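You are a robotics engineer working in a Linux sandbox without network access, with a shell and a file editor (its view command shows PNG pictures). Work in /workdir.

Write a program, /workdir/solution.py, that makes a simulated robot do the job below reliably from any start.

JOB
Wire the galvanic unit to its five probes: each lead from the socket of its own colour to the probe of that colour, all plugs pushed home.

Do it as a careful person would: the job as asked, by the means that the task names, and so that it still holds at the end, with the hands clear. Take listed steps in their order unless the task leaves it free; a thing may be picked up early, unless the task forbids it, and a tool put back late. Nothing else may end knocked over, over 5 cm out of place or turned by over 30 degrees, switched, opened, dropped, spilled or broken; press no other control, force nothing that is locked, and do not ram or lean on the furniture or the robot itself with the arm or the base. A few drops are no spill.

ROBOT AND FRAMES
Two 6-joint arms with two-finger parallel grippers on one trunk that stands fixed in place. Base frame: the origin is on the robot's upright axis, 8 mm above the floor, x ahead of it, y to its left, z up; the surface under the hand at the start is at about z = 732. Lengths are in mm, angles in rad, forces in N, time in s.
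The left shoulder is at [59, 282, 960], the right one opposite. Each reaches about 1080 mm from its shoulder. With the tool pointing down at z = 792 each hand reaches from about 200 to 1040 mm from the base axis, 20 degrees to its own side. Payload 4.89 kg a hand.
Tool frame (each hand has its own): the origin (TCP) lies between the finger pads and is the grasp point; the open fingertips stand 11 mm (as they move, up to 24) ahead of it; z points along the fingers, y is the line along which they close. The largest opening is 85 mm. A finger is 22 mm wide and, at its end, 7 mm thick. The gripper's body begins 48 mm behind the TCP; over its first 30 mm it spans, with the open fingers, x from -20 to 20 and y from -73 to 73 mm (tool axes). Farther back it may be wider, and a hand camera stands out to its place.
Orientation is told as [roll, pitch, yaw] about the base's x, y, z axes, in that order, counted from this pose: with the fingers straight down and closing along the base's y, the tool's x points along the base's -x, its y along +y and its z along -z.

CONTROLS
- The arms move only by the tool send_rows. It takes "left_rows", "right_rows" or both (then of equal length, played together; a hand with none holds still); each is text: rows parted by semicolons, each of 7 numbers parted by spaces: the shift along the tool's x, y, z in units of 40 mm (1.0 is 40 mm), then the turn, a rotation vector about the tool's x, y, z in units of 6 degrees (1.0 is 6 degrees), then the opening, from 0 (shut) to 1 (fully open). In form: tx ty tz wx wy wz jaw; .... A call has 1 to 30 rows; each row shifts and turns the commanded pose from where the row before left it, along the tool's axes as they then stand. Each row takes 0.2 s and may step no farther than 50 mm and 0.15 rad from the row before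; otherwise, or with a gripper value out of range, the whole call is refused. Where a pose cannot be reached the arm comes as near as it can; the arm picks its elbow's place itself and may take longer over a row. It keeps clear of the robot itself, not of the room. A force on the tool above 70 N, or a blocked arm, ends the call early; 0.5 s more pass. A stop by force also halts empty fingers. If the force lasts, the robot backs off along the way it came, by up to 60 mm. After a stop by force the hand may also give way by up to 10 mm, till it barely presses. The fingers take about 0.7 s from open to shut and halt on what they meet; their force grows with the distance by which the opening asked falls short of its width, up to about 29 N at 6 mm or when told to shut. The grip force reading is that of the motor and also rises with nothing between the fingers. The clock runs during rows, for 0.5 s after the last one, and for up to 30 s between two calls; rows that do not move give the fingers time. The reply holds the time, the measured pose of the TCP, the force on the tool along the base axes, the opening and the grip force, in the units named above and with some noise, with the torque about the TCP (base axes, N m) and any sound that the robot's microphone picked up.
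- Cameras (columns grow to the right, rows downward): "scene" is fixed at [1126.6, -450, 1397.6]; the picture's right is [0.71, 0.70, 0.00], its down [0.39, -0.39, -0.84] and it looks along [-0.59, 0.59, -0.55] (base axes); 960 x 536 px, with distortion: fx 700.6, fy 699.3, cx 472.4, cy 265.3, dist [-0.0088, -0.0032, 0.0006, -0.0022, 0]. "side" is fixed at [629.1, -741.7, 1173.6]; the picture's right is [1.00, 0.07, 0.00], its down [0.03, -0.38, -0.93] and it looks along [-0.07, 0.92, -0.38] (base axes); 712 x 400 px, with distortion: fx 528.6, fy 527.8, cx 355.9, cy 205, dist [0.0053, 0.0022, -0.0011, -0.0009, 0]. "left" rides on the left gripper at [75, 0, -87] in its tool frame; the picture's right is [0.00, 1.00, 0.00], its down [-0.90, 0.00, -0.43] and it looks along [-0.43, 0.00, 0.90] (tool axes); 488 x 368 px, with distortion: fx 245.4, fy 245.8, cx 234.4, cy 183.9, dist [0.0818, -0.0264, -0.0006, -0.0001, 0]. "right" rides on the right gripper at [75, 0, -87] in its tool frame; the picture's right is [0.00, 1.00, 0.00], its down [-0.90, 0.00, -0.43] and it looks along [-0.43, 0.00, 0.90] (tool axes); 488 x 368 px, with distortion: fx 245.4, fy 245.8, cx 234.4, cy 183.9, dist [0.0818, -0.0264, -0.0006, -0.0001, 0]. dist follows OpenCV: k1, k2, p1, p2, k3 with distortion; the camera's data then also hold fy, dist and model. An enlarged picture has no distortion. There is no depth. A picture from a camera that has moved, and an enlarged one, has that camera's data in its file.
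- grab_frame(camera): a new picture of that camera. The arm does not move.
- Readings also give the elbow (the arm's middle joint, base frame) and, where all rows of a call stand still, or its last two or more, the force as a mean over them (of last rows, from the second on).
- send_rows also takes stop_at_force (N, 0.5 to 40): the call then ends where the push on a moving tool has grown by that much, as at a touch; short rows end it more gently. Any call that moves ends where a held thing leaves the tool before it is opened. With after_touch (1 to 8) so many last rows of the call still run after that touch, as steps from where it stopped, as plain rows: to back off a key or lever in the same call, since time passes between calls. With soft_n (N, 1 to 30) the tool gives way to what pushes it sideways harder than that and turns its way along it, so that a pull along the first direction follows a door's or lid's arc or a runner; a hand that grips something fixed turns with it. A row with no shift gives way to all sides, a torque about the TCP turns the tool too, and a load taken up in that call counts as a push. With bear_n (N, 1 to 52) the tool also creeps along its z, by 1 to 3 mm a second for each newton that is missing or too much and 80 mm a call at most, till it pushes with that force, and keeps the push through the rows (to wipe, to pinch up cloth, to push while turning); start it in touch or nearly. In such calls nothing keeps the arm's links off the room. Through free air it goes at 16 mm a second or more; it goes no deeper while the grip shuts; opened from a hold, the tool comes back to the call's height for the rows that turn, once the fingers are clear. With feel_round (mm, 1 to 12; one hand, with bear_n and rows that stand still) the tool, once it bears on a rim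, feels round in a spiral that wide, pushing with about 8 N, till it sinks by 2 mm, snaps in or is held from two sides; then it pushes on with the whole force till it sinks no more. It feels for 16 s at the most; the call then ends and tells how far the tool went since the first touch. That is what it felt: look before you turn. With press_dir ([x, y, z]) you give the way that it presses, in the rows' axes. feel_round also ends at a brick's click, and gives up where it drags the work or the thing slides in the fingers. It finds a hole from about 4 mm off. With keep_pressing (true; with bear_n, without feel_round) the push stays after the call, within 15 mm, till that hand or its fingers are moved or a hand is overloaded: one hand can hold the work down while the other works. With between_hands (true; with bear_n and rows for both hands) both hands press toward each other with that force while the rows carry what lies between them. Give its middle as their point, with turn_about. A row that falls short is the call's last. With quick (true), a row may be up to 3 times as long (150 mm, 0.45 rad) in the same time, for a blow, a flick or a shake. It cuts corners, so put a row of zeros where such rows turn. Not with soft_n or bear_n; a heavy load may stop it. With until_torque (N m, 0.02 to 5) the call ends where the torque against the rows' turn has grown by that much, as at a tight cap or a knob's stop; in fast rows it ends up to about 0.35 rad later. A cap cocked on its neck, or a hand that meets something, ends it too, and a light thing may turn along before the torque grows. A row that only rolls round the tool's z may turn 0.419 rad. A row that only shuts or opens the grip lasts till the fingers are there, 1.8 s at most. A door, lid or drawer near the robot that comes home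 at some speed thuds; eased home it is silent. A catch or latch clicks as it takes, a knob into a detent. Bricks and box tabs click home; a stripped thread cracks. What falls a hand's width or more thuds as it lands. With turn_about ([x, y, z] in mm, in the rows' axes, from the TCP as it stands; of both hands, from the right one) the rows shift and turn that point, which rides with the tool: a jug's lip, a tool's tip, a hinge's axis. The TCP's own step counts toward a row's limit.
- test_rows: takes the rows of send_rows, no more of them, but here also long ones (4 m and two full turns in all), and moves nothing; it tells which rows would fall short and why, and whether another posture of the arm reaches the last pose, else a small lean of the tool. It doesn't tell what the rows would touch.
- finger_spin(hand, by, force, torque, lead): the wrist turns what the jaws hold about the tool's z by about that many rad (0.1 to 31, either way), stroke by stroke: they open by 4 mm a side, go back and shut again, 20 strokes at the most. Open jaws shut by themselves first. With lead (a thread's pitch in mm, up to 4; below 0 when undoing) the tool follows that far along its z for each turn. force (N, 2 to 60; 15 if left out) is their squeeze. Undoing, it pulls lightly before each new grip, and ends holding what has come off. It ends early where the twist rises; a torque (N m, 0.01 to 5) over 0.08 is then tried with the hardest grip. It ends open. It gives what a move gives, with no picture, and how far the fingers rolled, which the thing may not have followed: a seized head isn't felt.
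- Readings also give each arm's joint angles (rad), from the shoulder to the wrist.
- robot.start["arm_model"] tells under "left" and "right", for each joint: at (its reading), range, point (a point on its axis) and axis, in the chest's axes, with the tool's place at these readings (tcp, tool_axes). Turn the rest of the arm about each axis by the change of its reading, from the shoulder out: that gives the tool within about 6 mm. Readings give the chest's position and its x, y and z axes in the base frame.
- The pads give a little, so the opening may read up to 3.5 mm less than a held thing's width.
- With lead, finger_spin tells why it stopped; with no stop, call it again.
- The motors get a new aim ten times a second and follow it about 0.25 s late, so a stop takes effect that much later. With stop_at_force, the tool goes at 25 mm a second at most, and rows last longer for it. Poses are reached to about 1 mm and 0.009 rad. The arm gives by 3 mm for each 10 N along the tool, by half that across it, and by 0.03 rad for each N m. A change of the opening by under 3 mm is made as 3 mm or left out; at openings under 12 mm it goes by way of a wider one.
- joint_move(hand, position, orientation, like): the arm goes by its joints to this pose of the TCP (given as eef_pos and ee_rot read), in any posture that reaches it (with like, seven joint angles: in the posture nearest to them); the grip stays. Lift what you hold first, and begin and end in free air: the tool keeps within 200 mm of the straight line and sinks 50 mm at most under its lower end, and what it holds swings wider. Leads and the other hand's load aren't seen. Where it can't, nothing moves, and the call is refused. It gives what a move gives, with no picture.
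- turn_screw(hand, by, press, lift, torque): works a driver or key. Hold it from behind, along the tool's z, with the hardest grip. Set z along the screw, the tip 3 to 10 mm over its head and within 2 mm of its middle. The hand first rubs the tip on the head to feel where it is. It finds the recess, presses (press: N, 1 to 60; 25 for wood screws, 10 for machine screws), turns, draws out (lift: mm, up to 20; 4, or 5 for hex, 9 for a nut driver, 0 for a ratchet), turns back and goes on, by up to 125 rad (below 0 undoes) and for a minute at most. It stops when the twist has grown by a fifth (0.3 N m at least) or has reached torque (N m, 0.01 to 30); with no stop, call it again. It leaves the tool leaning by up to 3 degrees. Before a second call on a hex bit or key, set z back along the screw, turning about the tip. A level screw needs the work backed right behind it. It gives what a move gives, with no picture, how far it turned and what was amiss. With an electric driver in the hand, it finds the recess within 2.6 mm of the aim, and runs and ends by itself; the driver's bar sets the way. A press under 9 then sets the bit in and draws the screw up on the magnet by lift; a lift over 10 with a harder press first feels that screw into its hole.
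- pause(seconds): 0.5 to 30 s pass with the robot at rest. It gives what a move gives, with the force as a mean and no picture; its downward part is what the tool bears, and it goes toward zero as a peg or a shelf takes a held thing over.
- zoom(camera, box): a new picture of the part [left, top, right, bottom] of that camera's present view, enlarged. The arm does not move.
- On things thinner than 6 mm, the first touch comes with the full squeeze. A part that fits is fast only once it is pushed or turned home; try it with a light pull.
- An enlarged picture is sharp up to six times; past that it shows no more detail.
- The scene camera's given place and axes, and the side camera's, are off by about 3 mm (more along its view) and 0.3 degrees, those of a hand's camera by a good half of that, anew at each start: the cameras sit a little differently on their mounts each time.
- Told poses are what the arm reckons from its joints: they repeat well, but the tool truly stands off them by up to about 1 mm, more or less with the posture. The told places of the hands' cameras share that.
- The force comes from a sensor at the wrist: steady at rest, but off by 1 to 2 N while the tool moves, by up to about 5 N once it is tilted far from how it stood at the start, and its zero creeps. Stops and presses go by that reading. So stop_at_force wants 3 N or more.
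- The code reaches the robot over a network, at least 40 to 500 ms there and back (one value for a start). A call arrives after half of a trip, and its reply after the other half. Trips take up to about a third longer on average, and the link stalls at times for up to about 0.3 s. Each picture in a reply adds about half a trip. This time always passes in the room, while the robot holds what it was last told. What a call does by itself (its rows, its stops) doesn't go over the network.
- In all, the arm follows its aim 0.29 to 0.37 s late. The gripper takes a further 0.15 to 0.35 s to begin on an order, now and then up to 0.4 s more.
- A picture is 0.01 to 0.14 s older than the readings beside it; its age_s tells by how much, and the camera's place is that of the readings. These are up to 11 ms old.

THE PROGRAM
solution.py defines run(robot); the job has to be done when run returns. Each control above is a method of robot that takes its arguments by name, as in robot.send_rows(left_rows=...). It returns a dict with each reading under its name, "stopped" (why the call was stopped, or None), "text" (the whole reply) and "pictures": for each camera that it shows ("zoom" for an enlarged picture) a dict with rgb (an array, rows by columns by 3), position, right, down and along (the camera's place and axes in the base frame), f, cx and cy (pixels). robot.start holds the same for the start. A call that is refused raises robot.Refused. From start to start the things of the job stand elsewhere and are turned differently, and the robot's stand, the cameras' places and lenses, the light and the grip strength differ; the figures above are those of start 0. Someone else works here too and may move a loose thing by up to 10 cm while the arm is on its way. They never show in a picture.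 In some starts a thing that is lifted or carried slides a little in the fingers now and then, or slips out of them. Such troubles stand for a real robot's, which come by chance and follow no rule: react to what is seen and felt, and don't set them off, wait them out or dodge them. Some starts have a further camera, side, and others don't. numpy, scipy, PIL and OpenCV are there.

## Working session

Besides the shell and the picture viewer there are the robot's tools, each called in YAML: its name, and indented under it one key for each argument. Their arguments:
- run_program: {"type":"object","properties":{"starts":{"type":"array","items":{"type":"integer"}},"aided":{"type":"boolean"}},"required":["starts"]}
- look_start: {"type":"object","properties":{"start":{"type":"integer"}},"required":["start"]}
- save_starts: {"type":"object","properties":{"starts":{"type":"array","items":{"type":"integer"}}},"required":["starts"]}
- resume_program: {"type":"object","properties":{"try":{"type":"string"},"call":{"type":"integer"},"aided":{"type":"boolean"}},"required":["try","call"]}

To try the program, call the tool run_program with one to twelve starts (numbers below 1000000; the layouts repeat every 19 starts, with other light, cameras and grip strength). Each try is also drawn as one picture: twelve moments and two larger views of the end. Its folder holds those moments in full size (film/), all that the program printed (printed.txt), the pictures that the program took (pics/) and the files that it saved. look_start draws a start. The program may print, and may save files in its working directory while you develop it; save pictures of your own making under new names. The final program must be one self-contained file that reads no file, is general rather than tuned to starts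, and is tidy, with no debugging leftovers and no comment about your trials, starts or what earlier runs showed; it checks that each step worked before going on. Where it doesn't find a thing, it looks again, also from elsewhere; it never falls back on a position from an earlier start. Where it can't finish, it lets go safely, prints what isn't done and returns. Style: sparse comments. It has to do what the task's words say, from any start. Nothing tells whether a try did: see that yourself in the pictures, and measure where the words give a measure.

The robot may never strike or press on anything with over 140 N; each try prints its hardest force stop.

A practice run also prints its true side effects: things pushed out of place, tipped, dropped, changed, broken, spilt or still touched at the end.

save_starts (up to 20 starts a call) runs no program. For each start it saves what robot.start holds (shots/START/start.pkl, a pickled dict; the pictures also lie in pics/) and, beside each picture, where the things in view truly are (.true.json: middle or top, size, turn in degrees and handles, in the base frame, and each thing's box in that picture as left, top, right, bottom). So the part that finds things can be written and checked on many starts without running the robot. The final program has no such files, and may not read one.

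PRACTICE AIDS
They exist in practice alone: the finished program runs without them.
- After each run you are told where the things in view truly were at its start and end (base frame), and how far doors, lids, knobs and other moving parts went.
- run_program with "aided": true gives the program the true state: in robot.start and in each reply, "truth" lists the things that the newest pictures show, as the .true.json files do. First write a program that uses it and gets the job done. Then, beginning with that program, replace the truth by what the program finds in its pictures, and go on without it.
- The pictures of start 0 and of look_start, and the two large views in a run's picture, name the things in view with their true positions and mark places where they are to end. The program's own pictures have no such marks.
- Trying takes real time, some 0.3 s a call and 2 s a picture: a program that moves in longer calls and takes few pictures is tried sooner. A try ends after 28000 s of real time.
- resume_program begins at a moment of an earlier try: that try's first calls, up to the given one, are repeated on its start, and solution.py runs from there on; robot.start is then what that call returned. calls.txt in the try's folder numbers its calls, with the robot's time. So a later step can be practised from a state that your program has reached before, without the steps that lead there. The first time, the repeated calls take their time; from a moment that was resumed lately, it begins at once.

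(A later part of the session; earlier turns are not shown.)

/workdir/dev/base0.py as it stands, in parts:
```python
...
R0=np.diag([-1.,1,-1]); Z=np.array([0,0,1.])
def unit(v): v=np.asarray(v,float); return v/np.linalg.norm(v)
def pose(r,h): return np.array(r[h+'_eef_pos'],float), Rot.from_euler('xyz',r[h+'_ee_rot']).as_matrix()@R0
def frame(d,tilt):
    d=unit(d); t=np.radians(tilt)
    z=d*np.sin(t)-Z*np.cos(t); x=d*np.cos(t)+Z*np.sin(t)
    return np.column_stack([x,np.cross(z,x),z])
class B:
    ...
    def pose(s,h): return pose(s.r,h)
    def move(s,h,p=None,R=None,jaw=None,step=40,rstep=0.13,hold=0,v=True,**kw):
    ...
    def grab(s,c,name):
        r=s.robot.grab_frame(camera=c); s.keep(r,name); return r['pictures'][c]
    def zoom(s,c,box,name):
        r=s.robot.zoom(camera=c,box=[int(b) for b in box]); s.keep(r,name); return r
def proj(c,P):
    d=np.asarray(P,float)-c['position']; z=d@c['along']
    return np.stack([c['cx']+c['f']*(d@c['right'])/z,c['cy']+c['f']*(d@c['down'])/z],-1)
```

run_program:
  starts: [0]
  aided: true

```text
start 0: the program ran to its end; ended at 17 s after 17 calls; force stops 0; side effects: none; picture: runs/002_start0/film.png
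truly, at the start (base frame, mm): yellow lead middle [799.0, -3.0, 746.0]; yellow plug middle [624.0, -173.0, 749.0], turned -47.0 degrees; yellow plug middle [976.0, 166.0, 749.0], turned 134.0 degrees; black lead middle [719.0, -35.0, 746.0]; black plug middle [544.0, -205.0, 749.0], turned 157.0 degrees; black plug middle [896.0, 133.0, 749.0], turned -53.0 degrees; red lead middle [754.0, 44.0, 746.0]; red plug middle [580.0, -126.0, 749.0], turned 135.0 degrees; red plug middle [931.0, 212.0, 749.0], turned -47.0 degrees; blue lead middle [673.0, 13.0, 746.0]; blue plug middle [498.0, -157.0, 749.0], turned -47.0 degrees; blue plug middle [849.0, 182.0, 749.0], turned 134.0 degrees; green lead middle [708.0, 92.0, 746.0]; green plug middle [533.0, -78.0, 749.0], turned 157.0 degrees; green plug middle [885.0, 260.0, 749.0], turned -53.0 degrees; probe holder middle [708.0, 251.0, 770.0], turned 44.0 degrees
truly, at the end (base frame, mm): yellow lead middle [799.0, -3.0, 746.0]; yellow plug middle [624.0, -173.0, 749.0], turned -47.0 degrees; yellow plug middle [976.0, 166.0, 749.0], turned 135.0 degrees; black lead middle [719.0, -35.0, 746.0]; black plug middle [544.0, -205.0, 749.0], turned 156.0 degrees; black plug middle [896.0, 133.0, 749.0], turned -53.0 degrees; red lead middle [754.0, 44.0, 746.0]; red plug middle [580.0, -126.0, 749.0], turned 135.0 degrees; red plug middle [931.0, 212.0, 749.0], turned -47.0 degrees; blue lead middle [673.0, 13.0, 746.0]; blue plug middle [498.0, -157.0, 749.0], turned -47.0 degrees; blue plug middle [849.0, 182.0, 749.0], turned 134.0 degrees; green lead middle [708.0, 92.0, 746.0]; green plug middle [533.0, -78.0, 749.0], turned 156.0 degrees; green plug middle [885.0, 260.0, 749.0], turned -53.0 degrees; probe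 holder middle [708.0, 251.0, 770.0], turned 44.0 degrees
: [-0.3, 0.2, -0.3]
left_ft_torque: [-0.03, -0.06, 0.0]
left_opening: 85.1
left_gripper_force: 0.1
left_joint angles: [0.005, 0.091, 0.0, 1.503, 1.595, 1.571, 0.005]
left_elbow: [98.1, 412.9, 1383.0]
right_eef_pos: [533.4, -79.2, 800.0]
right_ee_rot: [0.007, 0.611, 0.771]
right_ft_force: [1.8, -3.5, 6.5]
right_ft_torque: [0.63, 0.05, 0.0]
right_opening: 30.4
right_gripper_force: 0.1
right_joint angles: [0.463, 0.77, 0.0, 1.372, 1.55, 1.738, -0.255]
right_elbow: [321.1, -282.1, 1265.0]
right joints allow a turn about the tool's z of: [3.316, -2.793]
chest position: [-0.1, -0.1, 960.1]
chest axes: [[1.0, 0.0001, 0.0], [-0.0001, 1.0, 0.0001], [0.0, -0.0001, 1.0]]
dict_keys(['stopped', 'text', 'clock', 'left_eef_pos', 'left_ee_rot', 'left_ft_force', 'left_ft_torque', 'left_opening', 'left_gripper_force', 'left_joint angles', 'left_elbow', 'right_eef_pos', 'right_ee_rot', 'right_ft_force', 'right_ft_torque', 'right_opening', 'right_gripper_force', 'right_joint angles', 'right_elbow', "right joints allow a turn about the tool's z of", 'chest position', 'chest axes', 'truth', 'pictures']) []
{'position': array([526.4, -87.4, 914.1]), 'right': array([-0.693 ,  0.7209,  0.0103]), 'down': array([ 0.7103,  0.6851, -0.1617]), 'along': array([-0.1237, -0.1047, -0.9868]), 'f': 844.2, 'cx': 241.8, 'cy': -7.2, 'age_s': 0.029, 'rgb': (372, 488, 3)}
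right t 9.0 err [-0.9  0.5 -0.7] [-0.22 -0.22  0.11] F [-0.3, -0.2, -1.7] open 30.4 0.0 None real 3.4
left t 13.2 err [-25.11  14.71  38.7 ] [-2.34 -5.43  4.92] F [-1.5, -0.5, 0.9] open 85.1 0.0 None real 2.4
left hand would fall short: row 1 (row 1: joint 3 at its end (1 is at the shoulder); short by 598.0 mm and 0.0 rad; no clear posture reaches the last pose from here)
clock: 16.7
left_eef_pos: [773.1, 172.6, 841.4]
left_ee_rot: [0.046, 0.688, -0.684]
left_ft_force: [-2.1, -0.5, 0.7]
left_mean force: [-1.96, -0.41, 0.94]
left_ft_torque: [-0.05, -0.3, -0.14]
left_opening: 85.1
left_gripper_force: 0.0
left_joint angles: [0.255, 1.368, 0.0, 0.096, 0.84, 1.881, -0.346]
left_elbow: [461.0, 308.0, 1045.1]
right_eef_pos: [595.9, -64.5, 801.9]
right_ee_rot: [0.002, 0.778, -0.801]
right_ft_force: [-0.6, -0.3, -1.4]
right_mean force: [-0.77, -0.37, -1.35]
right_ft_torque: [0.1, 0.05, -0.11]
right_opening: 30.4
right_gripper_force: 0.1
right_joint angles: [0.148, 0.75, 0.0, 1.501, 1.733, 0.962, 0.784]
right_elbow: [346.1, -370.0, 1270.9]
chest position: [-0.1, -0.1, 960.1]
chest axes: [[1.0, 0.0, 0.0], [0.0, 1.0, 0.0], [0.0, 0.0, 1.0]]
```

```bash
cd /workdir/runs/002_start0; ls . pics; cat calls.txt; head -c 3000 printed.txt; cat > /workdir/dev/mont.py <<'E'
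import sys,glob
from PIL import Image, ImageDraw
def mont(files,out,cols=3,w=650):
    ims=[Image.open(f).convert('RGB') for f in files]
    ims=[i.resize((w,int(i.height*w/i.width)),Image.LANCZOS) for i in ims]
    h=max(i.height for i in ims)
    W=Image.new('RGB',(w*cols,h*((len(ims)+cols-1)//cols)))
    for k,i in enumerate(ims):
        ImageDraw.Draw(i).text((3,3),'/'.join(files[k].split('/')[-3:]),fill=(255,0,255))
        W.paste(i,((k%cols)*w,(k//cols)*h))
    W.save(out)
if __name__=='__main__':
    mont(sys.argv[3:],'/tmp/m.png',int(sys.argv[1]),int(sys.argv[2]))
E
python3 /workdir/dev/mont.py 3 650 $(ls pics/*.png | grep -v 000_)
```

```text
.:
a.pkl
b.pkl
c.pkl
calls.txt
d.pkl
e.pkl
f.pkl
film
film.png
g.pkl
h.pkl
i.pkl
j.pkl
k.pkl
l.pkl
pics
printed.txt
solution.py

pics:
000_left.json
000_left.png
000_right.json
000_right.png
000_scene.json
000_scene.png
000_side.json
000_side.png
001_zoom.json
001_zoom.png
002_zoom.json
002_zoom.png
003_zoom.json
003_zoom.png
004_zoom.json
004_zoom.png
006_right.json
006_right.png
007_zoom.json
007_zoom.png
010_right.json
010_right.png
011_zoom.json
011_zoom.png
014_left.json
014_left.png
015_zoom.json
015_zoom.png
016_scene.json
016_scene.png
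017_side.json
017_side.png
1 0.2 s zoom
2 0.7 s zoom
3 1.2 s zoom
4 1.7 s zoom
5 4.4 s send_rows
6 4.7 s grab_frame
7 5.2 s zoom
8 9.0 s send_rows
9 9.3 s grab_frame
10 9.8 s zoom
11 13.2 s send_rows
12 13.5 s grab_frame
13 14.0 s zoom
14 14.5 s grab_frame
15 14.9 s grab_frame
16 15.4 s test_rows
17 16.7 s pause
[('yellow lead', [799.0, -3.0, 746.0]), ('yellow plug', [624.0, -173.0, 749.0]), ('yellow plug', [976.0, 166.0, 749.0]), ('black lead', [719.0, -35.0, 746.0]), ('black plug', [544.0, -205.0, 749.0]), ('black plug', [896.0, 133.0, 749.0]), ('red lead', [754.0, 44.0, 746.0]), ('red plug', [580.0, -126.0, 749.0]), ('red plug', [931.0, 212.0, 749.0]), ('blue lead', [673.0, 13.0, 746.0]), ('blue plug', [498.0, -157.0, 749.0]), ('blue plug', [849.0, 182.0, 749.0]), ('green lead', [708.0, 92.0, 746.0]), ('green plug', [533.0, -78.0, 749.0]), ('green plug', [885.0, 260.0, 749.0]), ('probe holder', [708.0, 251.0, 770.0])]
4.13 times; it has an f, cx and cy of its own
{'position': array([1126.6, -450. , 1397.6]), 'right': array([0.7108, 0.7034, 0.    ]), 'down': array([ 0.3857, -0.3898, -0.8362]), 'along': array([-0.5882,  0.5944, -0.5484]), 'f': 2891.4, 'cx': 798.8, 'cy': 63.3, 'age_s': 0.092, 'rgb': (538, 960, 3)}
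dict_keys(['stopped', 'text', '4.13 times; it has an f, cx and cy of its own', 'truth', 'pictures'])
right t 4.4 err [ 0.4 -1.2  1. ] [ 0.23  0.23 -0.06] F [1.8, -3.5, 6.5] open 30.4 0.1 None real 2.3
clock: 4.4
left_eef_pos: [590.1, 283.2, 1132.2]
left_ee_rot: [0.0, 0.0, 0.0]
left_ft_force: [-0.3, 0.2, -0.3]
left_ft_torque: [-0.03, -0.06, 0.0]
left_opening: 85.1
left_gripper_force: 0.1
left_joint angles: [0.005, 0.091, 0.0, 1.503, 1.595, 1.571, 0.005]
left_elbow: [98.1, 412.9, 1383.0]
right_eef_pos: [533.4, -79.2, 800.0]
right_ee_rot: [0.007, 0.611, 0.771]
right_ft_force: [1.8, -3.5, 6.5]
right_ft_torque: [0.63, 0.05, 0.0]
right_opening: 30.4
right_gripper_force: 0.1
right_joint angles: [0.463, 0.77, 0.0, 1.372, 1.55, 1.738, -0.255]
right_elbow: [321.1, -282.1, 1265.0]
right joints allow a turn about the tool's z of: [3.316, -2.793]
chest position: [-0.1, -0.1, 960.1]
chest axes: [[1.0, 0.0001, 0.0], [-0.0001, 1.0, 0.0001], [0.0, -0.0001, 1.0]]
dict_keys(['stopped', 'text', 'clock', 'left_eef_pos', 'left_ee_rot', 'left_ft_force', 'left_ft_torque', 'left_opening', 'left_gripper_force', 'left_joint angles', 'left_elbow', 'right_eef_pos', 'right_ee_rot', 'right_ft_force', 'right_ft_torque', 'right_opening', 'right_gripper_force', 'right_joint angles', 'right_elbow', "right joints allow a turn about the tool's z of", 'chest position', 'chest axes', 'truth', 'pictures']) []
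{'position': array([526.4, -87.4, 914.1]), 'right': array([-0.693 ,  0.7209,  0.0103]), 'down': array([ 0.7103,  0.6851, -0.1617]), 'along': array([-0.1237, -0.1047, -0.9868]), 'f': 844.2, 'cx': 241.8, 'cy': -7.2, 'age_s': 0.029, 'rgb': (372, 488, 3)}
right t 9.0 err [-0.9  0.5 -0.7] [-0.22 -0.22  0.11] F [-0.3, -0.2, -1.7] open 30.4 0.0 None real 3.4
left t 13.2 err [-25.11  14.71  38.7 ] [-2.34 -5.43  4.92] F [-1.5, -0.5, 0.9] open 85.1 0.0 None real 2.4
left hand would fall short: row 1 (row 1: joint 3 at its end (1 is at the shoulder); short by 598.0 mm and 0.0 rad; no clear posture reaches the last pose from here)
clock: 16.7
left_eef_pos: [773.1, 172.6, 841.4]
left_ee_rot:
```

View /tmp/m.png

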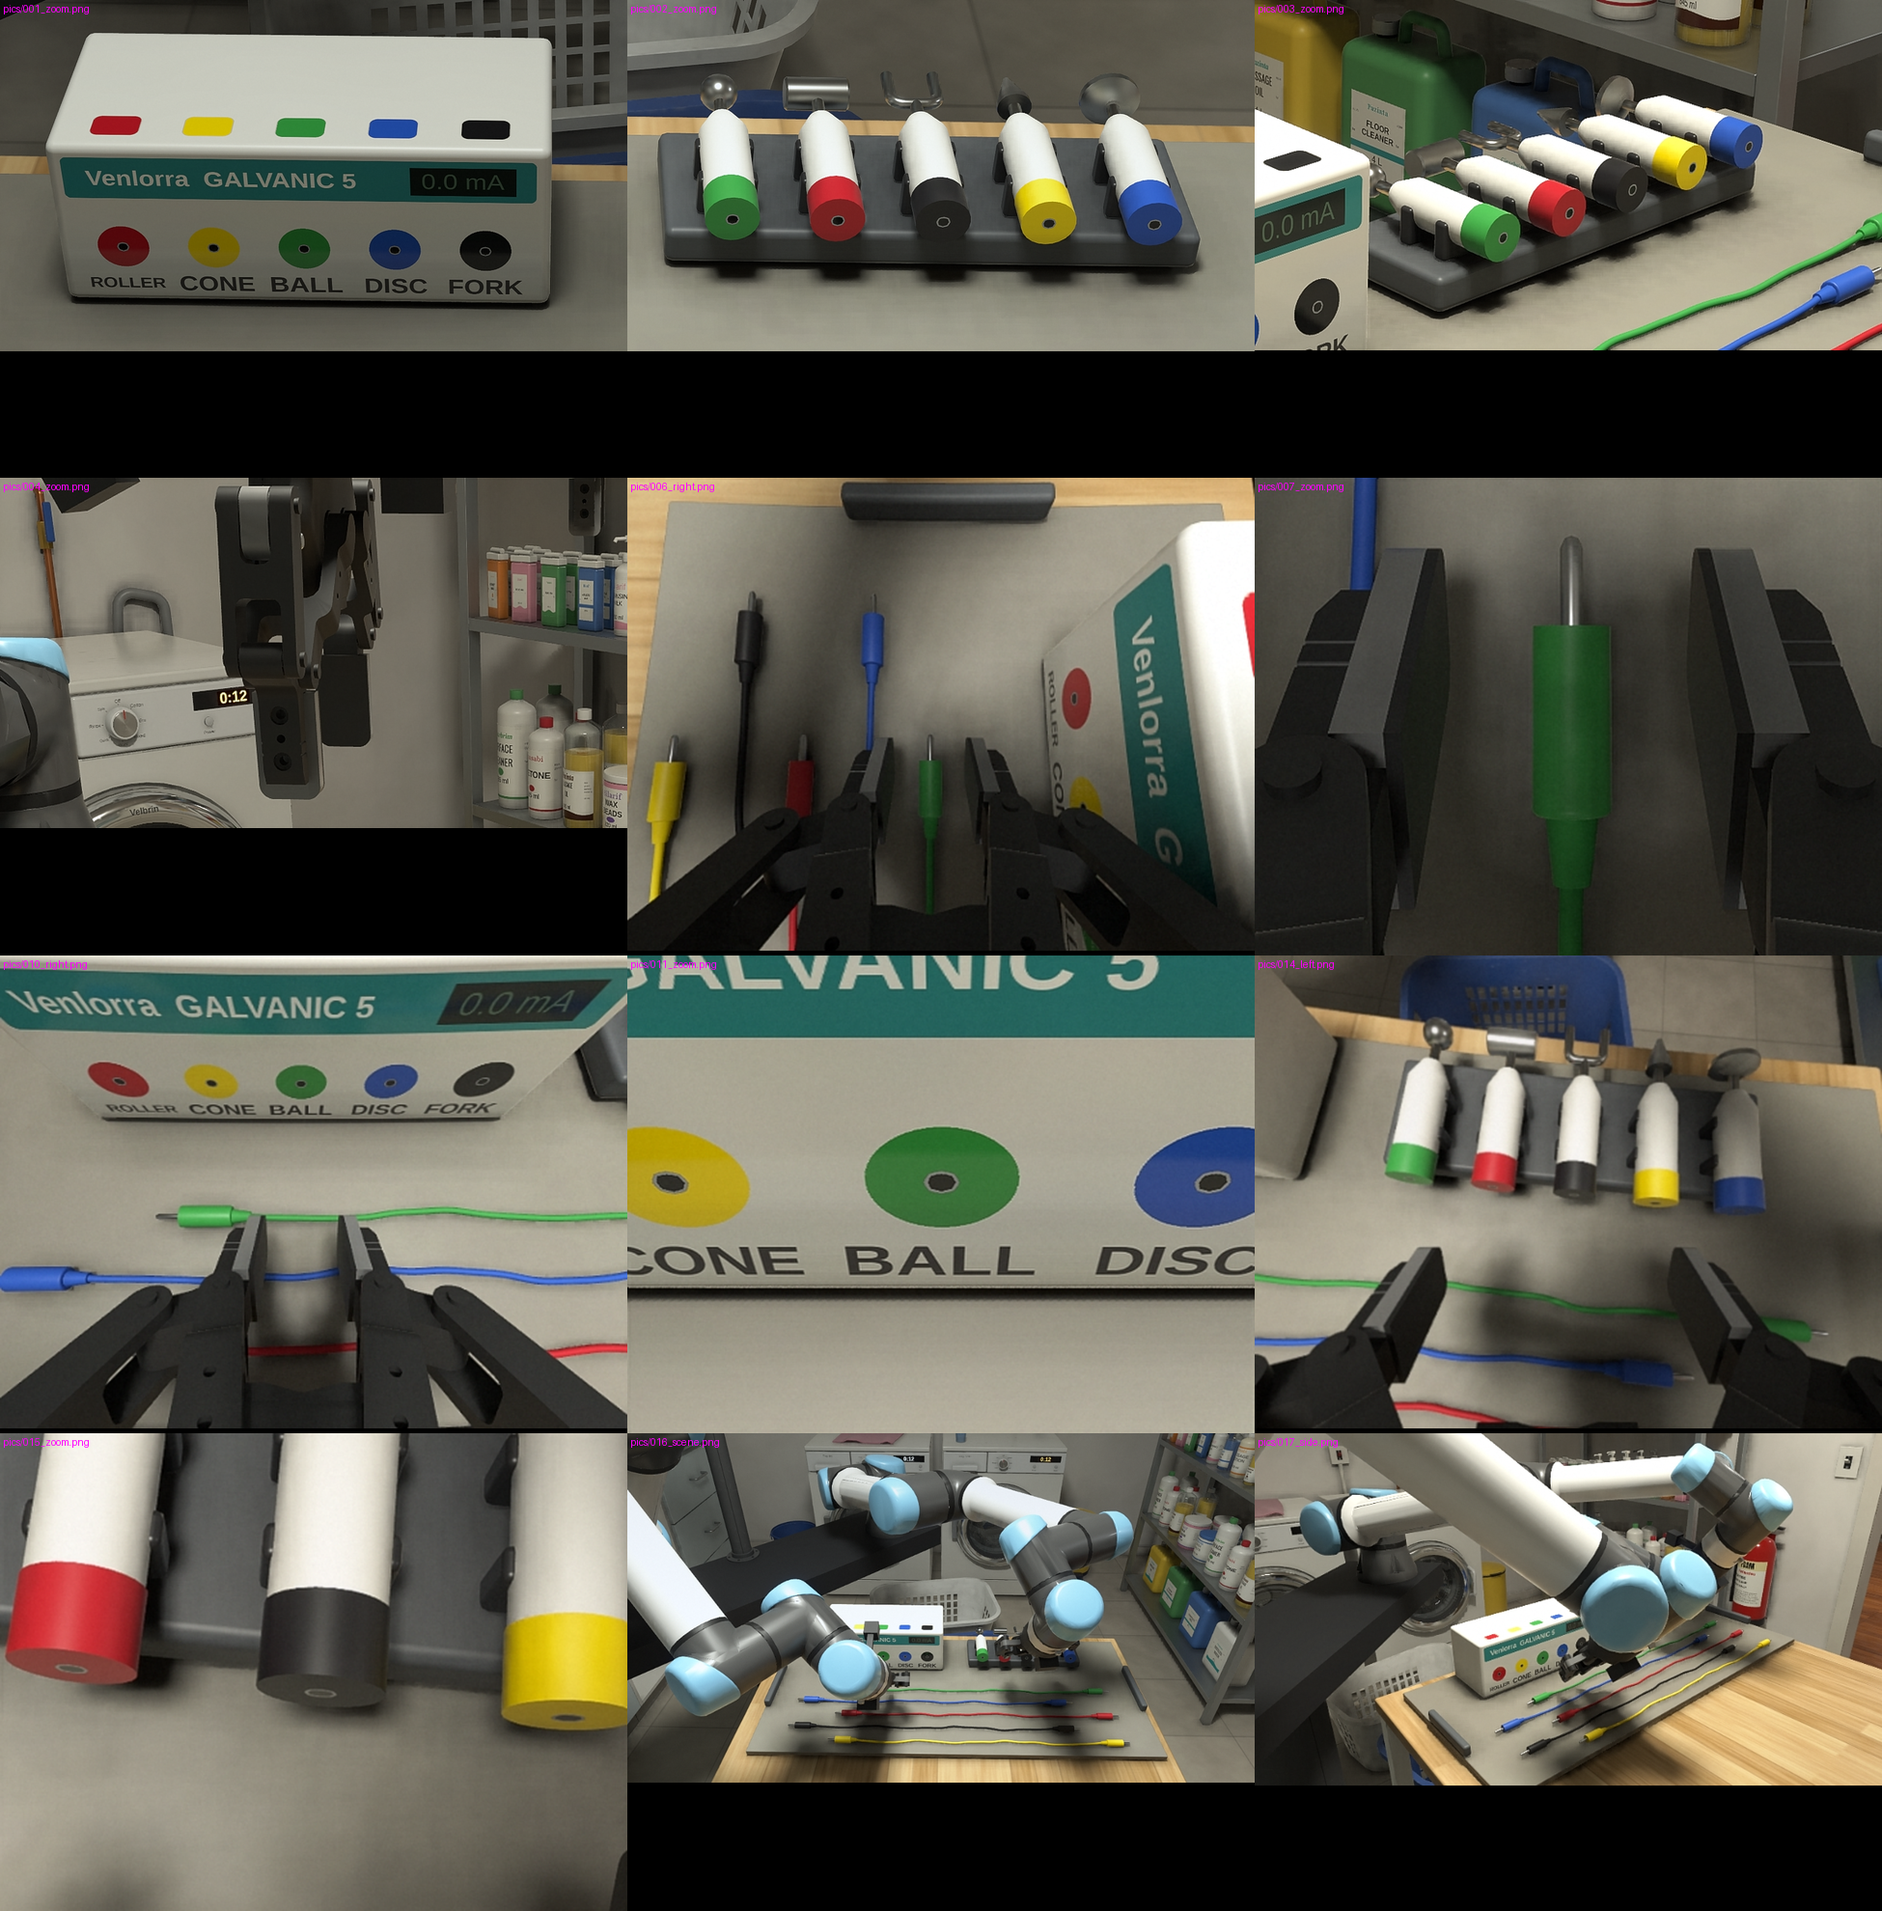

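```bash
cd /workdir; cat > dev/kin0.py <<'E'
import sys; sys.path.insert(0,'/workdir/dev')
from base0 import *
import json,glob
def geom(m):
    P=np.array(m['point']);A=np.array(m['axis'])
    n=A[1]
    f=lambda v: v-n*(v@n)
    print(np.linalg.norm(f(P[3]-P[1])),np.linalg.norm(f(P[4]-P[3])),(P[5]-P[0])@n,np.linalg.norm(f(P[5]-P[4])),np.linalg.norm(P[6]-P[5]),np.linalg.norm(m['tcp']-P[6]),np.linalg.norm(f(P[1]-P[0])),P[0])
def ik(h,p,R):
    s=1 if h=='left' else -1
    base=np.array([60,420*s,960.])
    z=R[:,2]; w=p-242.1*z-base
    d=-s*134.
    rr=np.hypot(w[0],w[1]); az=np.arctan2(w[1],w[0])-np.arcsin(d/rr)
    e=np.array([np.cos(az),np.sin(az),0]); n=np.cross(Z,e)
    a5=unit(np.cross(z,n))
    k=w-100*a5; r,hh=k@e,k[2]
    return np.hypot(r,hh)
def layouts():
    out=[]
    for s in range(19):
        t=json.load(open(f'/workdir/shots/{s}/pics/000_scene.true.json'))['things']
        pl=[np.array(x['centre']) for x in t if x['name']=='red plug']
        u=unit((pl[1]-pl[0])*[1,1,0]); v=np.cross(Z,u)
        O=pl[0]+353.5*u+182*v-6*Z
        out.append((O,u,v,[(x['name'],np.array(x['centre'])) for x in t if 'plug' in x['name']]))
    return out
def fr(d,t,r): return Rot.from_rotvec(unit(d)*np.radians(r)).as_matrix()@frame(d,t)
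if __name__=='__main__':
    for s in (0,5):
        d=pickle.load(open(f'shots/{s}/start.pkl','rb'))
        geom(d['arm_model']['left']); geom(d['arm_model']['right'])
    for s,(O,u,v,pl) in enumerate(layouts()):
        line=f'{s:2d} '
        for t in (0,10,20,30):
            pk=max(min(ik(h,P+14*Z,fr(u*(1 if i%2 else -1),t,r)) for h in('left','right') for r in (-20,0,20)) for i,(n,P) in enumerate(pl))
            iu=max(min(ik(h,O+(k*46-300)*u-100*v+52*Z,fr(v,t,r)) for h in('left','right') for r in (0,)) for k in range(-2,3))
            ip=max(min(ik(h,O+(k*46)*u-100*v+52*Z,fr(v,t,r)) for h in('left','right') for r in (0,)) for k in range(-2,3))
            ip2=max(min(ik(h,O+(k*46)*u-100*v+52*Z,fr(v,t,r)) for h in('left','right') for r in (-20,0,20)) for k in range(-2,3))
            line+=f' | t{t}: pick {pk:.0f} unit {iu:.0f} probe {ip:.0f} {ip2:.0f}'
        print(line)
        print('     ',[ (n[:3],)+tuple(int(ik(h,P+14*Z,frame(u,0))) for h in('left','right')) for n,P in pl])
E
python3 dev/kin0.py
cat > /tmp/g.py <<'E'
import sys; sys.path.insert(0,'/workdir/dev')
from base0 import *
L=lambda n:list(pickle.load(open(f'/workdir/runs/002_start0/{n}.pkl','rb'))['pictures'].values())[0]
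def ray(c,x,y): return unit(c['along']+c['right']*(x-c['cx'])/c['f']+c['down']*(y-c['cy'])/c['f'])
def tri(obs):
    A=np.zeros((3,3));b=np.zeros(3)
    for c,x,y in obs:
        d=ray(c,x,y);M=np.eye(3)-np.outer(d,d);A+=M;b+=M@c['position']
    return np.linalg.solve(A,b)
a=np.radians(43.9); u=np.array([np.cos(a),np.sin(a),0]); v=np.cross(Z,u); O=np.array([708,251,743.]); T=np.array([u,v,Z])
def px(c,x,y): k=c['rgb'].shape[1]/634.7; return (c,x*k,y*k)
A,Bb,C,H,J=L('a'),L('b'),L('c'),L('h'),L('j')
for p,q in [((216,250),(44,229)),((308,251),(318,229)),((399,252),(592,229))]:
    print(T@(tri([px(A,*p),px(H,*q)])-O))
for p,q in [((106,221),(251,240)),((212,223),(318,215)),((320,224),(382,192)),((426,226),(443,169)),((533,227),(500,148))]:
    print(T@(tri([px(Bb,*p),px(C,*q)])-O))
E
python3 /tmp/g.py
```

```text
424.95294676359566 392.00793306706663 -133.99398000000002 0.022507250279284 141.42231082824233 142.10003518648406 0.024029256527729796 [ 60. 420.   0.]
424.99808554836466 391.9951233908633 134.01676 0.03159834072042612 141.40314706540306 142.10007037295935 0.010411327845817818 [  60. -420.    0.]
424.95579378318234 391.9651085878918 -133.99971 0.02719292592085489 141.39204362339484 142.1001407458839 0.016997012379203733 [ 60. 420.   0.]
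424.9962327305489 391.92772103177475 133.9504 0.010035936025232776 141.49264998578548 142.0 0.03773376517805399 [  60. -420.    0.]
 0  | t0: pick 774 unit 579 probe 697 653 | t10: pick 756 unit 623 probe 735 690 | t20: pick 743 unit 633 probe 773 730 | t30: pick 737 unit 642 probe 811 772
      [('yel', 708, 502), ('yel', 842, 980), ('bla', 680, 414), ('bla', 774, 894), ('red', 643, 484), ('red', 786, 968), ('blu', 613, 395), ('blu', 714, 884), ('gre', 575, 470), ('gre', 731, 961)]
 1  | t0: pick 796 unit 612 probe 720 681 | t10: pick 781 unit 622 probe 759 720 | t20: pick 770 unit 634 probe 799 761 | t30: pick 766 unit 648 probe 839 803
      [('yel', 757, 515), ('yel', 867, 979), ('bla', 732, 427), ('bla', 803, 892), ('red', 692, 488), ('red', 810, 964), ('blu', 665, 399), ('blu', 741, 878), ('gre', 624, 467), ('gre', 751, 952)]
 2  | t0: pick 841 unit 792 probe 635 553 | t10: pick 823 unit 830 probe 645 563 | t20: pick 811 unit 869 probe 657 577 | t30: pick 805 unit 908 probe 671 596
      [('yel', 923, 901), ('yel', 465, 806), ('bla', 992, 909), ('bla', 523, 772), ('red', 907, 842), ('red', 435, 741), ('blu', 979, 852), ('blu', 500, 705), ('gre', 894, 783), ('gre', 411, 675)]
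 3  | t0: pick 823 unit 622 probe 746 708 | t10: pick 808 unit 633 probe 786 746 | t20: pick 797 unit 646 probe 826 787 | t30: pick 793 unit 661 probe 865 830
      [('yel', 782, 530), ('yel', 894, 990), ('bla', 756, 443), ('bla', 830, 904), ('red', 717, 502), ('red', 836, 974), ('blu', 689, 413), ('blu', 768, 888), ('gre', 649, 479), ('gre', 777, 961)]
 4  | t0: pick 760 unit 551 probe 685 637 | t10: pick 741 unit 595 probe 721 673 | t20: pick 726 unit 639 probe 758 711 | t30: pick 719 unit 676 probe 795 751
      [('yel', 673, 535), ('yel', 827, 1016), ('bla', 642, 447), ('bla', 756, 931), ('red', 607, 519), ('red', 773, 1006), ('blu', 574, 432), ('blu', 699, 923), ('gre', 540, 509), ('gre', 719, 1001)]
 5  | t0: pick 781 unit 613 probe 706 668 | t10: pick 766 unit 628 probe 745 707 | t20: pick 756 unit 641 probe 786 748 | t30: pick 752 unit 655 probe 826 791
      [('yel', 754, 524), ('yel', 852, 984), ('bla', 731, 437), ('bla', 790, 898), ('red', 689, 496), ('red', 796, 969), ('blu', 664, 407), ('blu', 728, 883), ('gre', 621, 474), ('gre', 736, 956)]
 6  | t0: pick 766 unit 575 probe 691 649 | t10: pick 750 unit 581 probe 729 688 | t20: pick 738 unit 589 probe 769 728 | t30: pick 733 unit 599 probe 808 771
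      [('yel', 721, 460), ('yel', 837, 935), ('bla', 697, 372), ('bla', 771, 849), ('red', 657, 440), ('red', 780, 923), ('blu', 630, 350), ('blu', 710, 839), ('gre', 589, 425), ('gre', 722, 916)]
 7  | t0: pick 794 unit 625 probe 719 681 | t10: pick 779 unit 671 probe 759 720 | t20: pick 769 unit 709 probe 799 762 | t30: pick 765 unit 726 probe 839 805
      [('yel', 766, 598), ('yel', 866, 1049), ('bla', 741, 511), ('bla', 803, 963), ('red', 700, 568), ('red', 808, 1030), ('blu', 675, 478), ('blu', 741, 944), ('gre', 633, 541), ('gre', 749, 1015)]
 8  | t0: pick 855 unit 643 probe 779 733 | t10: pick 835 unit 687 probe 816 768 | t20: pick 821 unit 706 probe 853 806 | t30: pick 813 unit 717 probe 890 847
      [('yel', 757, 579), ('yel', 921, 1052), ('bla', 722, 492), ('bla', 852, 967), ('red', 693, 558), ('red', 868, 1040), ('blu', 654, 471), ('blu', 794, 955), ('gre', 626, 543), ('gre', 814, 1031)]
 9  | t0: pick 519 unit 387 probe 446 401 | t10: pick 502 unit 431 probe 484 440 | t20: pick 490 unit 476 probe 523 481 | t30: pick 487 unit 519 probe 561 523
      [('yel', 513, 783), ('yel', 590, 1203), ('bla', 505, 700), ('bla', 524, 1117), ('red', 449, 744), ('red', 534, 1177), ('blu', 442, 657), ('blu', 462, 1089), ('gre', 383, 707), ('gre', 477, 1153)]
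10  | t0: pick 739 unit 534 probe 664 617 | t10: pick 719 unit 578 probe 701 653 | t20: pick 705 unit 623 probe 738 691 | t30: pick 698 unit 666 probe 775 732
      [('yel', 658, 535), ('yel', 806, 1015), ('bla', 628, 447), ('bla', 737, 931), ('red', 593, 518), ('red', 753, 1007), ('blu', 561, 433), ('blu', 678, 923), ('gre', 524, 510), ('gre', 699, 1001)]
11  | t0: pick 782 unit 591 probe 706 663 | t10: pick 765 unit 602 probe 744 701 | t20: pick 752 unit 609 probe 783 741 | t30: pick 746 unit 619 probe 821 782
      [('yel', 721, 480), ('yel', 851, 956), ('bla', 693, 392), ('bla', 784, 871), ('red', 656, 460), ('red', 796, 945), ('blu', 626, 371), ('blu', 724, 861), ('gre', 588, 447), ('gre', 739, 938)]
12  | t0: pick 856 unit 659 probe 781 747 | t10: pick 843 unit 676 probe 822 787 | t20: pick 834 unit 695 probe 863 830 | t30: pick 831 unit 715 probe 904 874
      [('yel', 843, 593), ('yel', 929, 1030), ('bla', 821, 508), ('bla', 869, 943), ('red', 779, 557), ('red', 871, 1009), ('blu', 755, 470), ('blu', 806, 921), ('gre', 712, 525), ('gre', 810, 990)]
13  | t0: pick 767 unit 613 probe 692 657 | t10: pick 753 unit 635 probe 733 697 | t20: pick 744 unit 650 probe 774 740 | t30: pick 741 unit 667 probe 815 783
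      [('yel', 760, 538), ('yel', 840, 990), ('bla', 741, 452), ('bla', 779, 903), ('red', 696, 508), ('red', 781, 972), ('blu', 675, 418), ('blu', 716, 885), ('gre', 629, 481), ('gre', 722, 958)]
14  | t0: pick 852 unit 578 probe 776 739 | t10: pick 837 unit 590 probe 816 778 | t20: pick 827 unit 604 probe 857 813 | t30: pick 823 unit 620 probe 897 828
      [('yel', 819, 489), ('yel', 923, 945), ('bla', 794, 402), ('bla', 861, 859), ('red', 755, 459), ('red', 865, 929), ('blu', 727, 370), ('blu', 798, 842), ('gre', 687, 434), ('gre', 807, 916)]
15  | t0: pick 845 unit 618 probe 770 723 | t10: pick 826 unit 621 probe 806 758 | t20: pick 811 unit 627 probe 843 796 | t30: pick 803 unit 635 probe 880 837
      [('yel', 748, 494), ('yel', 912, 974), ('bla', 713, 406), ('bla', 842, 889), ('red', 683, 477), ('red', 858, 964), ('blu', 645, 390), ('blu', 785, 881), ('gre', 616, 466), ('gre', 804, 959)]
16  | t0: pick 838 unit 667 probe 763 729 | t10: pick 825 unit 683 probe 804 769 | t20: pick 816 unit 701 probe 846 812 | t30: pick 813 unit 721 probe 887 856
      [('yel', 826, 599), ('yel', 911, 1037), ('bla', 804, 514), ('bla', 851, 951), ('red', 762, 564), ('red', 853, 1016), ('blu', 737, 476), ('blu', 788, 929), ('gre', 694, 532), ('gre', 792, 997)]
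17  | t0: pick 770 unit 591 probe 695 654 | t10: pick 753 unit 636 probe 734 693 | t20: pick 742 unit 681 probe 774 733 | t30: pick 737 unit 726 probe 813 776
      [('yel', 726, 611), ('yel', 841, 1068), ('bla', 701, 523), ('bla', 776, 982), ('red', 661, 582), ('red', 785, 1052), ('blu', 635, 493), ('blu', 715, 966), ('gre', 593, 559), ('gre', 727, 1038)]
18  | t0: pick 775 unit 585 probe 700 657 | t10: pick 758 unit 629 probe 738 694 | t20: pick 745 unit 674 probe 776 734 | t30: pick 739 unit 699 probe 815 775
      [('yel', 715, 564), ('yel', 844, 1033), ('bla', 687, 476), ('bla', 777, 947), ('red', 650, 540), ('red', 789, 1019), ('blu', 620, 452), ('blu', 718, 934), ('gre', 582, 523), ('gre', 733, 1009)]
[-349.2673654   -49.75946512   37.07527307]
[-301.73334498  -63.15905827   50.93327954]
[-258.36995978  -60.31057948   48.00273821]
[-97.85396465 -57.35432383  42.37869873]
[-52.40987934 -57.55284032  42.29429994]
[ -5.94676485 -57.0084219   41.68422562]
[ 39.18363338 -57.97295374  42.2259311 ]
[ 85.06465904 -57.62094372  41.91946923]
```

```bash
cd /workdir; cat dev/base0.py - > solution.py <<'E'
def tr(b,names,cam='scene'):
    r=b.robot.grab_frame(camera=cam)
    print('   TRUTH',[(t['name'],t['centre'],t.get('yaw'),t.get('tilt')) for t in r['truth'] if any(n in t['name'] for n in names)])
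def extra(r):
    ks=[l for l in r['text'].split('\n') if not l.startswith(('left_','right_','clock','chest','right joints','left joints'))]
    if ks: print('   TEXT',ks)
def run(robot):
    b=B(robot)
    a=np.radians(43.9); u=np.array([np.cos(a),np.sin(a),0]); v=np.cross(Z,u); O=np.array([708.3,250.7,743.])
    for h,P,d,S in [('right',np.array([533.3,-78,749.]),-u,O-300*u-53*v+41*Z),('left',np.array([885,260,749.]),u,O-92*u-54*v+41*Z)]:
        G=P-d*4
        b.move(h,G+Z*60,frame(d,0),jaw=28)
        b.move(h,G+Z*30,frame(d,0))
        extra(b.move(h,G+Z*12,frame(d,0),step=1,stop_at_force=4))
        z=b.pose(h)[0][2]; print('touch',z)
        G[2]=z+1.5
        b.move(h,G,frame(d,0)); b.move(h,jaw=0,hold=5)
        b.grab(h,h+'0')
        b.move(h,G+Z*35,frame(d,0))
        tr(b,['green plug'],h)
        T=S+Z*(G[2]-749)
        b.move(h,T-v*45,frame(v,0),step=20); b.move(h,T-v*36,frame(v,0))
        print('tcp',b.pose(h)[0]); tr(b,['green plug','holder','unit'])
        x,y=proj(robot.start['pictures']['side'],S); b.zoom('side',[x-60,y-34,x+60,y+34],h+'1')
        for k in range(12):
            extra(b.move(h,T-v*(34-2*k),frame(v,0),hold=2,stop_at_force=30)); print('     depth',((b.pose(h)[0]-T)@np.array([u,v,Z]).T).round(1),(np.array(b.r[h+'_ft_force'])@np.array([u,v,Z]).T).round(1))
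        tr(b,['green plug','holder','unit'])
        b.zoom('side',[x-60,y-34,x+60,y+34],h+'2')
        extra(b.move(h,jaw=26,hold=4)); b.move(h,b.pose(h)[0]+Z*150)
        b.zoom('side',[x-60,y-34,x+60,y+34],h+'3')
        b.move(h,robot.start[h+'_eef_pos'],R0)
        tr(b,['green plug','holder','unit'])
E
```

```text
(no output)
```

run_program:
  starts: [0]
  aided: true

```text
start 0: the program ran to its end; ended at 97 s after 62 calls; force stops 0; side effects: none; picture: runs/003_start0/film.png
truly, at the start (base frame, mm): yellow lead middle [799.0, -3.0, 746.0]; yellow plug middle [624.0, -173.0, 749.0], turned -47.0 degrees; yellow plug middle [976.0, 166.0, 749.0], turned 134.0 degrees; black lead middle [719.0, -35.0, 746.0]; black plug middle [544.0, -205.0, 749.0], turned 157.0 degrees; black plug middle [896.0, 133.0, 749.0], turned -53.0 degrees; red lead middle [754.0, 44.0, 746.0]; red plug middle [580.0, -126.0, 749.0], turned 135.0 degrees; red plug middle [931.0, 212.0, 749.0], turned -47.0 degrees; blue lead middle [673.0, 13.0, 746.0]; blue plug middle [498.0, -157.0, 749.0], turned -47.0 degrees; blue plug middle [849.0, 182.0, 749.0], turned 134.0 degrees; green lead middle [708.0, 92.0, 746.0]; green plug middle [533.0, -78.0, 749.0], turned 157.0 degrees; green plug middle [885.0, 260.0, 749.0], turned -53.0 degrees; probe holder middle [708.0, 251.0, 770.0], turned 44.0 degrees
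truly, at the end (base frame, mm): yellow lead middle [799.0, -3.0, 746.0]; yellow plug middle [624.0, -173.0, 749.0], turned -47.0 degrees; yellow plug middle [976.0, 166.0, 749.0], turned 134.0 degrees; black lead middle [719.0, -35.0, 746.0]; black plug middle [544.0, -205.0, 750.0], turned 150.0 degrees; black plug middle [896.0, 133.0, 750.0], turned -53.0 degrees; red lead middle [754.0, 45.0, 746.0]; red plug middle [579.0, -126.0, 750.0], turned 141.0 degrees; red plug middle [931.0, 213.0, 750.0], turned -52.0 degrees; blue lead middle [673.0, 13.0, 746.0]; blue plug middle [498.0, -157.0, 750.0], turned -141.0 degrees; blue plug middle [850.0, 181.0, 750.0], turned -162.0 degrees; green lead middle [645.0, 32.0, 748.0]; green plug middle [506.0, -106.0, 750.0], turned 174.0 degrees; green plug middle [687.0, 149.0, 775.0], turned -12.0 degrees; probe holder middle [703.0, 259.0, 770.0], turned 40.0 degrees
  TRUTH [('green plug', [510.0, -106.0, 750.0], 169.0, 90), ('green plug', [701.0, 125.0, 785.0], 41.0, 90)]
left t 69.3 err [-0.53  0.4  -0.1 ] [-0.28  0.13  0.09] F [0.4, -1.0, -0.3] open 11.6 28.5 None real 4.9
     depth [ -0.1 -33.3  -0.1] [-0.4 -1.  -0.3]
left t 70.9 err [ 0.16 -0.54 -0.4 ] [ 0.04 -0.2  -0.42] F [0.7, -0.2, -1.0] open 11.6 28.8 None real 3.8
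     depth [ -0.3 -32.5  -0.4] [ 0.4 -0.6 -1. ]
left t 72.6 err [-0.36 -0.18  0.8 ] [0.41 0.15 0.21] F [0.2, -1.9, -1.0] open 11.6 28.8 None real 4.3
     depth [ -0.4 -29.9   0.8] [-1.2 -1.5 -1. ]
left t 74.2 err [ 1.33 -0.32 -0.3 ] [-0.49 -0.07  0.15] F [2.5, -3.4, -1.8] open 11.6 29.0 None real 4.5
     depth [  0.7 -29.2  -0.3] [-0.6 -4.2 -1.8]
left t 75.8 err [-0.48 -0.26 -1.6 ] [-0.24 -0.08 -0.31] F [2.5, -4.7, -4.7] open 11.6 28.5 None real 4.8
     depth [ -0.5 -25.9  -1.6] [-1.5 -5.1 -4.7]
left t 77.5 err [-0.89 -0.5  -2.  ] [0.   0.   0.21] F [1.5, -4.3, -6.9] open 11.6 29.2 None real 4.7
     depth [ -1.  -23.7  -2. ] [-1.9 -4.1 -6.9]
left t 79.1 err [-0.81 -0.95 -1.  ] [-0.08  0.08  0.21] F [-1.2, -5.6, -8.2] open 12.0 29.1 None real 4.8
     depth [ -1.2 -22.1  -1. ] [-4.7 -3.2 -8.2]
left t 80.7 err [-0.62 -0.99  0.3 ] [-0.08  0.24  0.03] F [-3.1, -8.7, -7.5] open 12.0 29.0 None real 5.3
     depth [ -1.1 -20.3   0.3] [-8.3 -4.1 -7.5]
left t 82.3 err [-0.13  0.07  0.4 ] [-0.04  0.28  0.03] F [-2.8, -8.6, -7.7] open 12.0 28.8 None real 4.9
     depth [ -0.  -17.9   0.4] [-8.  -4.3 -7.7]
left t 83.9 err [0.25 0.03 0.1 ] [-0.01 -0.41 -0.19] F [-2.2, -9.4, -7.3] open 12.0 28.9 None real 5.2
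     depth [  0.2 -16.2   0.1] [-8.1 -5.2 -7.3]
left t 85.5 err [ 0.04 -0.31  0.3 ] [-0.28 -0.04 -0.02] F [-2.0, -8.5, -7.6] open 12.0 28.9 None real 4.7
     depth [ -0.2 -14.3   0.3] [-7.3 -4.7 -7.6]
left t 87.2 err [-0.27  0.75  0.3 ] [0.09 0.48 0.32] F [-3.6, -9.1, -7.6] open 12.0 29.1 None real 5.3
     depth [  0.3 -11.3   0.3] [-8.9 -4.1 -7.6]
   TRUTH [('green plug', [509.0, -106.0, 750.0], 171.0, 90), ('green plug', [684.0, 143.0, 785.0], 58.0, 87)]
left t 91.6 err [ 0.  -0.1 -0.5] [0. 0. 0.] F [-0.3, -0.6, 0.2] open 25.6 0.1 None real 9.3
left t 93.5 err [0.4 1.  3.5] [ 0.8  -0.42 -0.47] F [-0.4, -0.4, -0.8] open 25.6 0.0 None real 1.5
left t 96.3 err [ 0.3 -0.3  0.5] [0.11 0.   0.23] F [-0.1, -0.3, 0.0] open 25.6 0.1 None real 1.9
   TRUTH [('green plug', [506.0, -106.0, 750.0], 174.0, 90), ('green plug', [687.0, 149.0, 775.0], -12.0, 111), ('probe holder', [703.0, 259.0, 770.0], 40.0, 0)]
```

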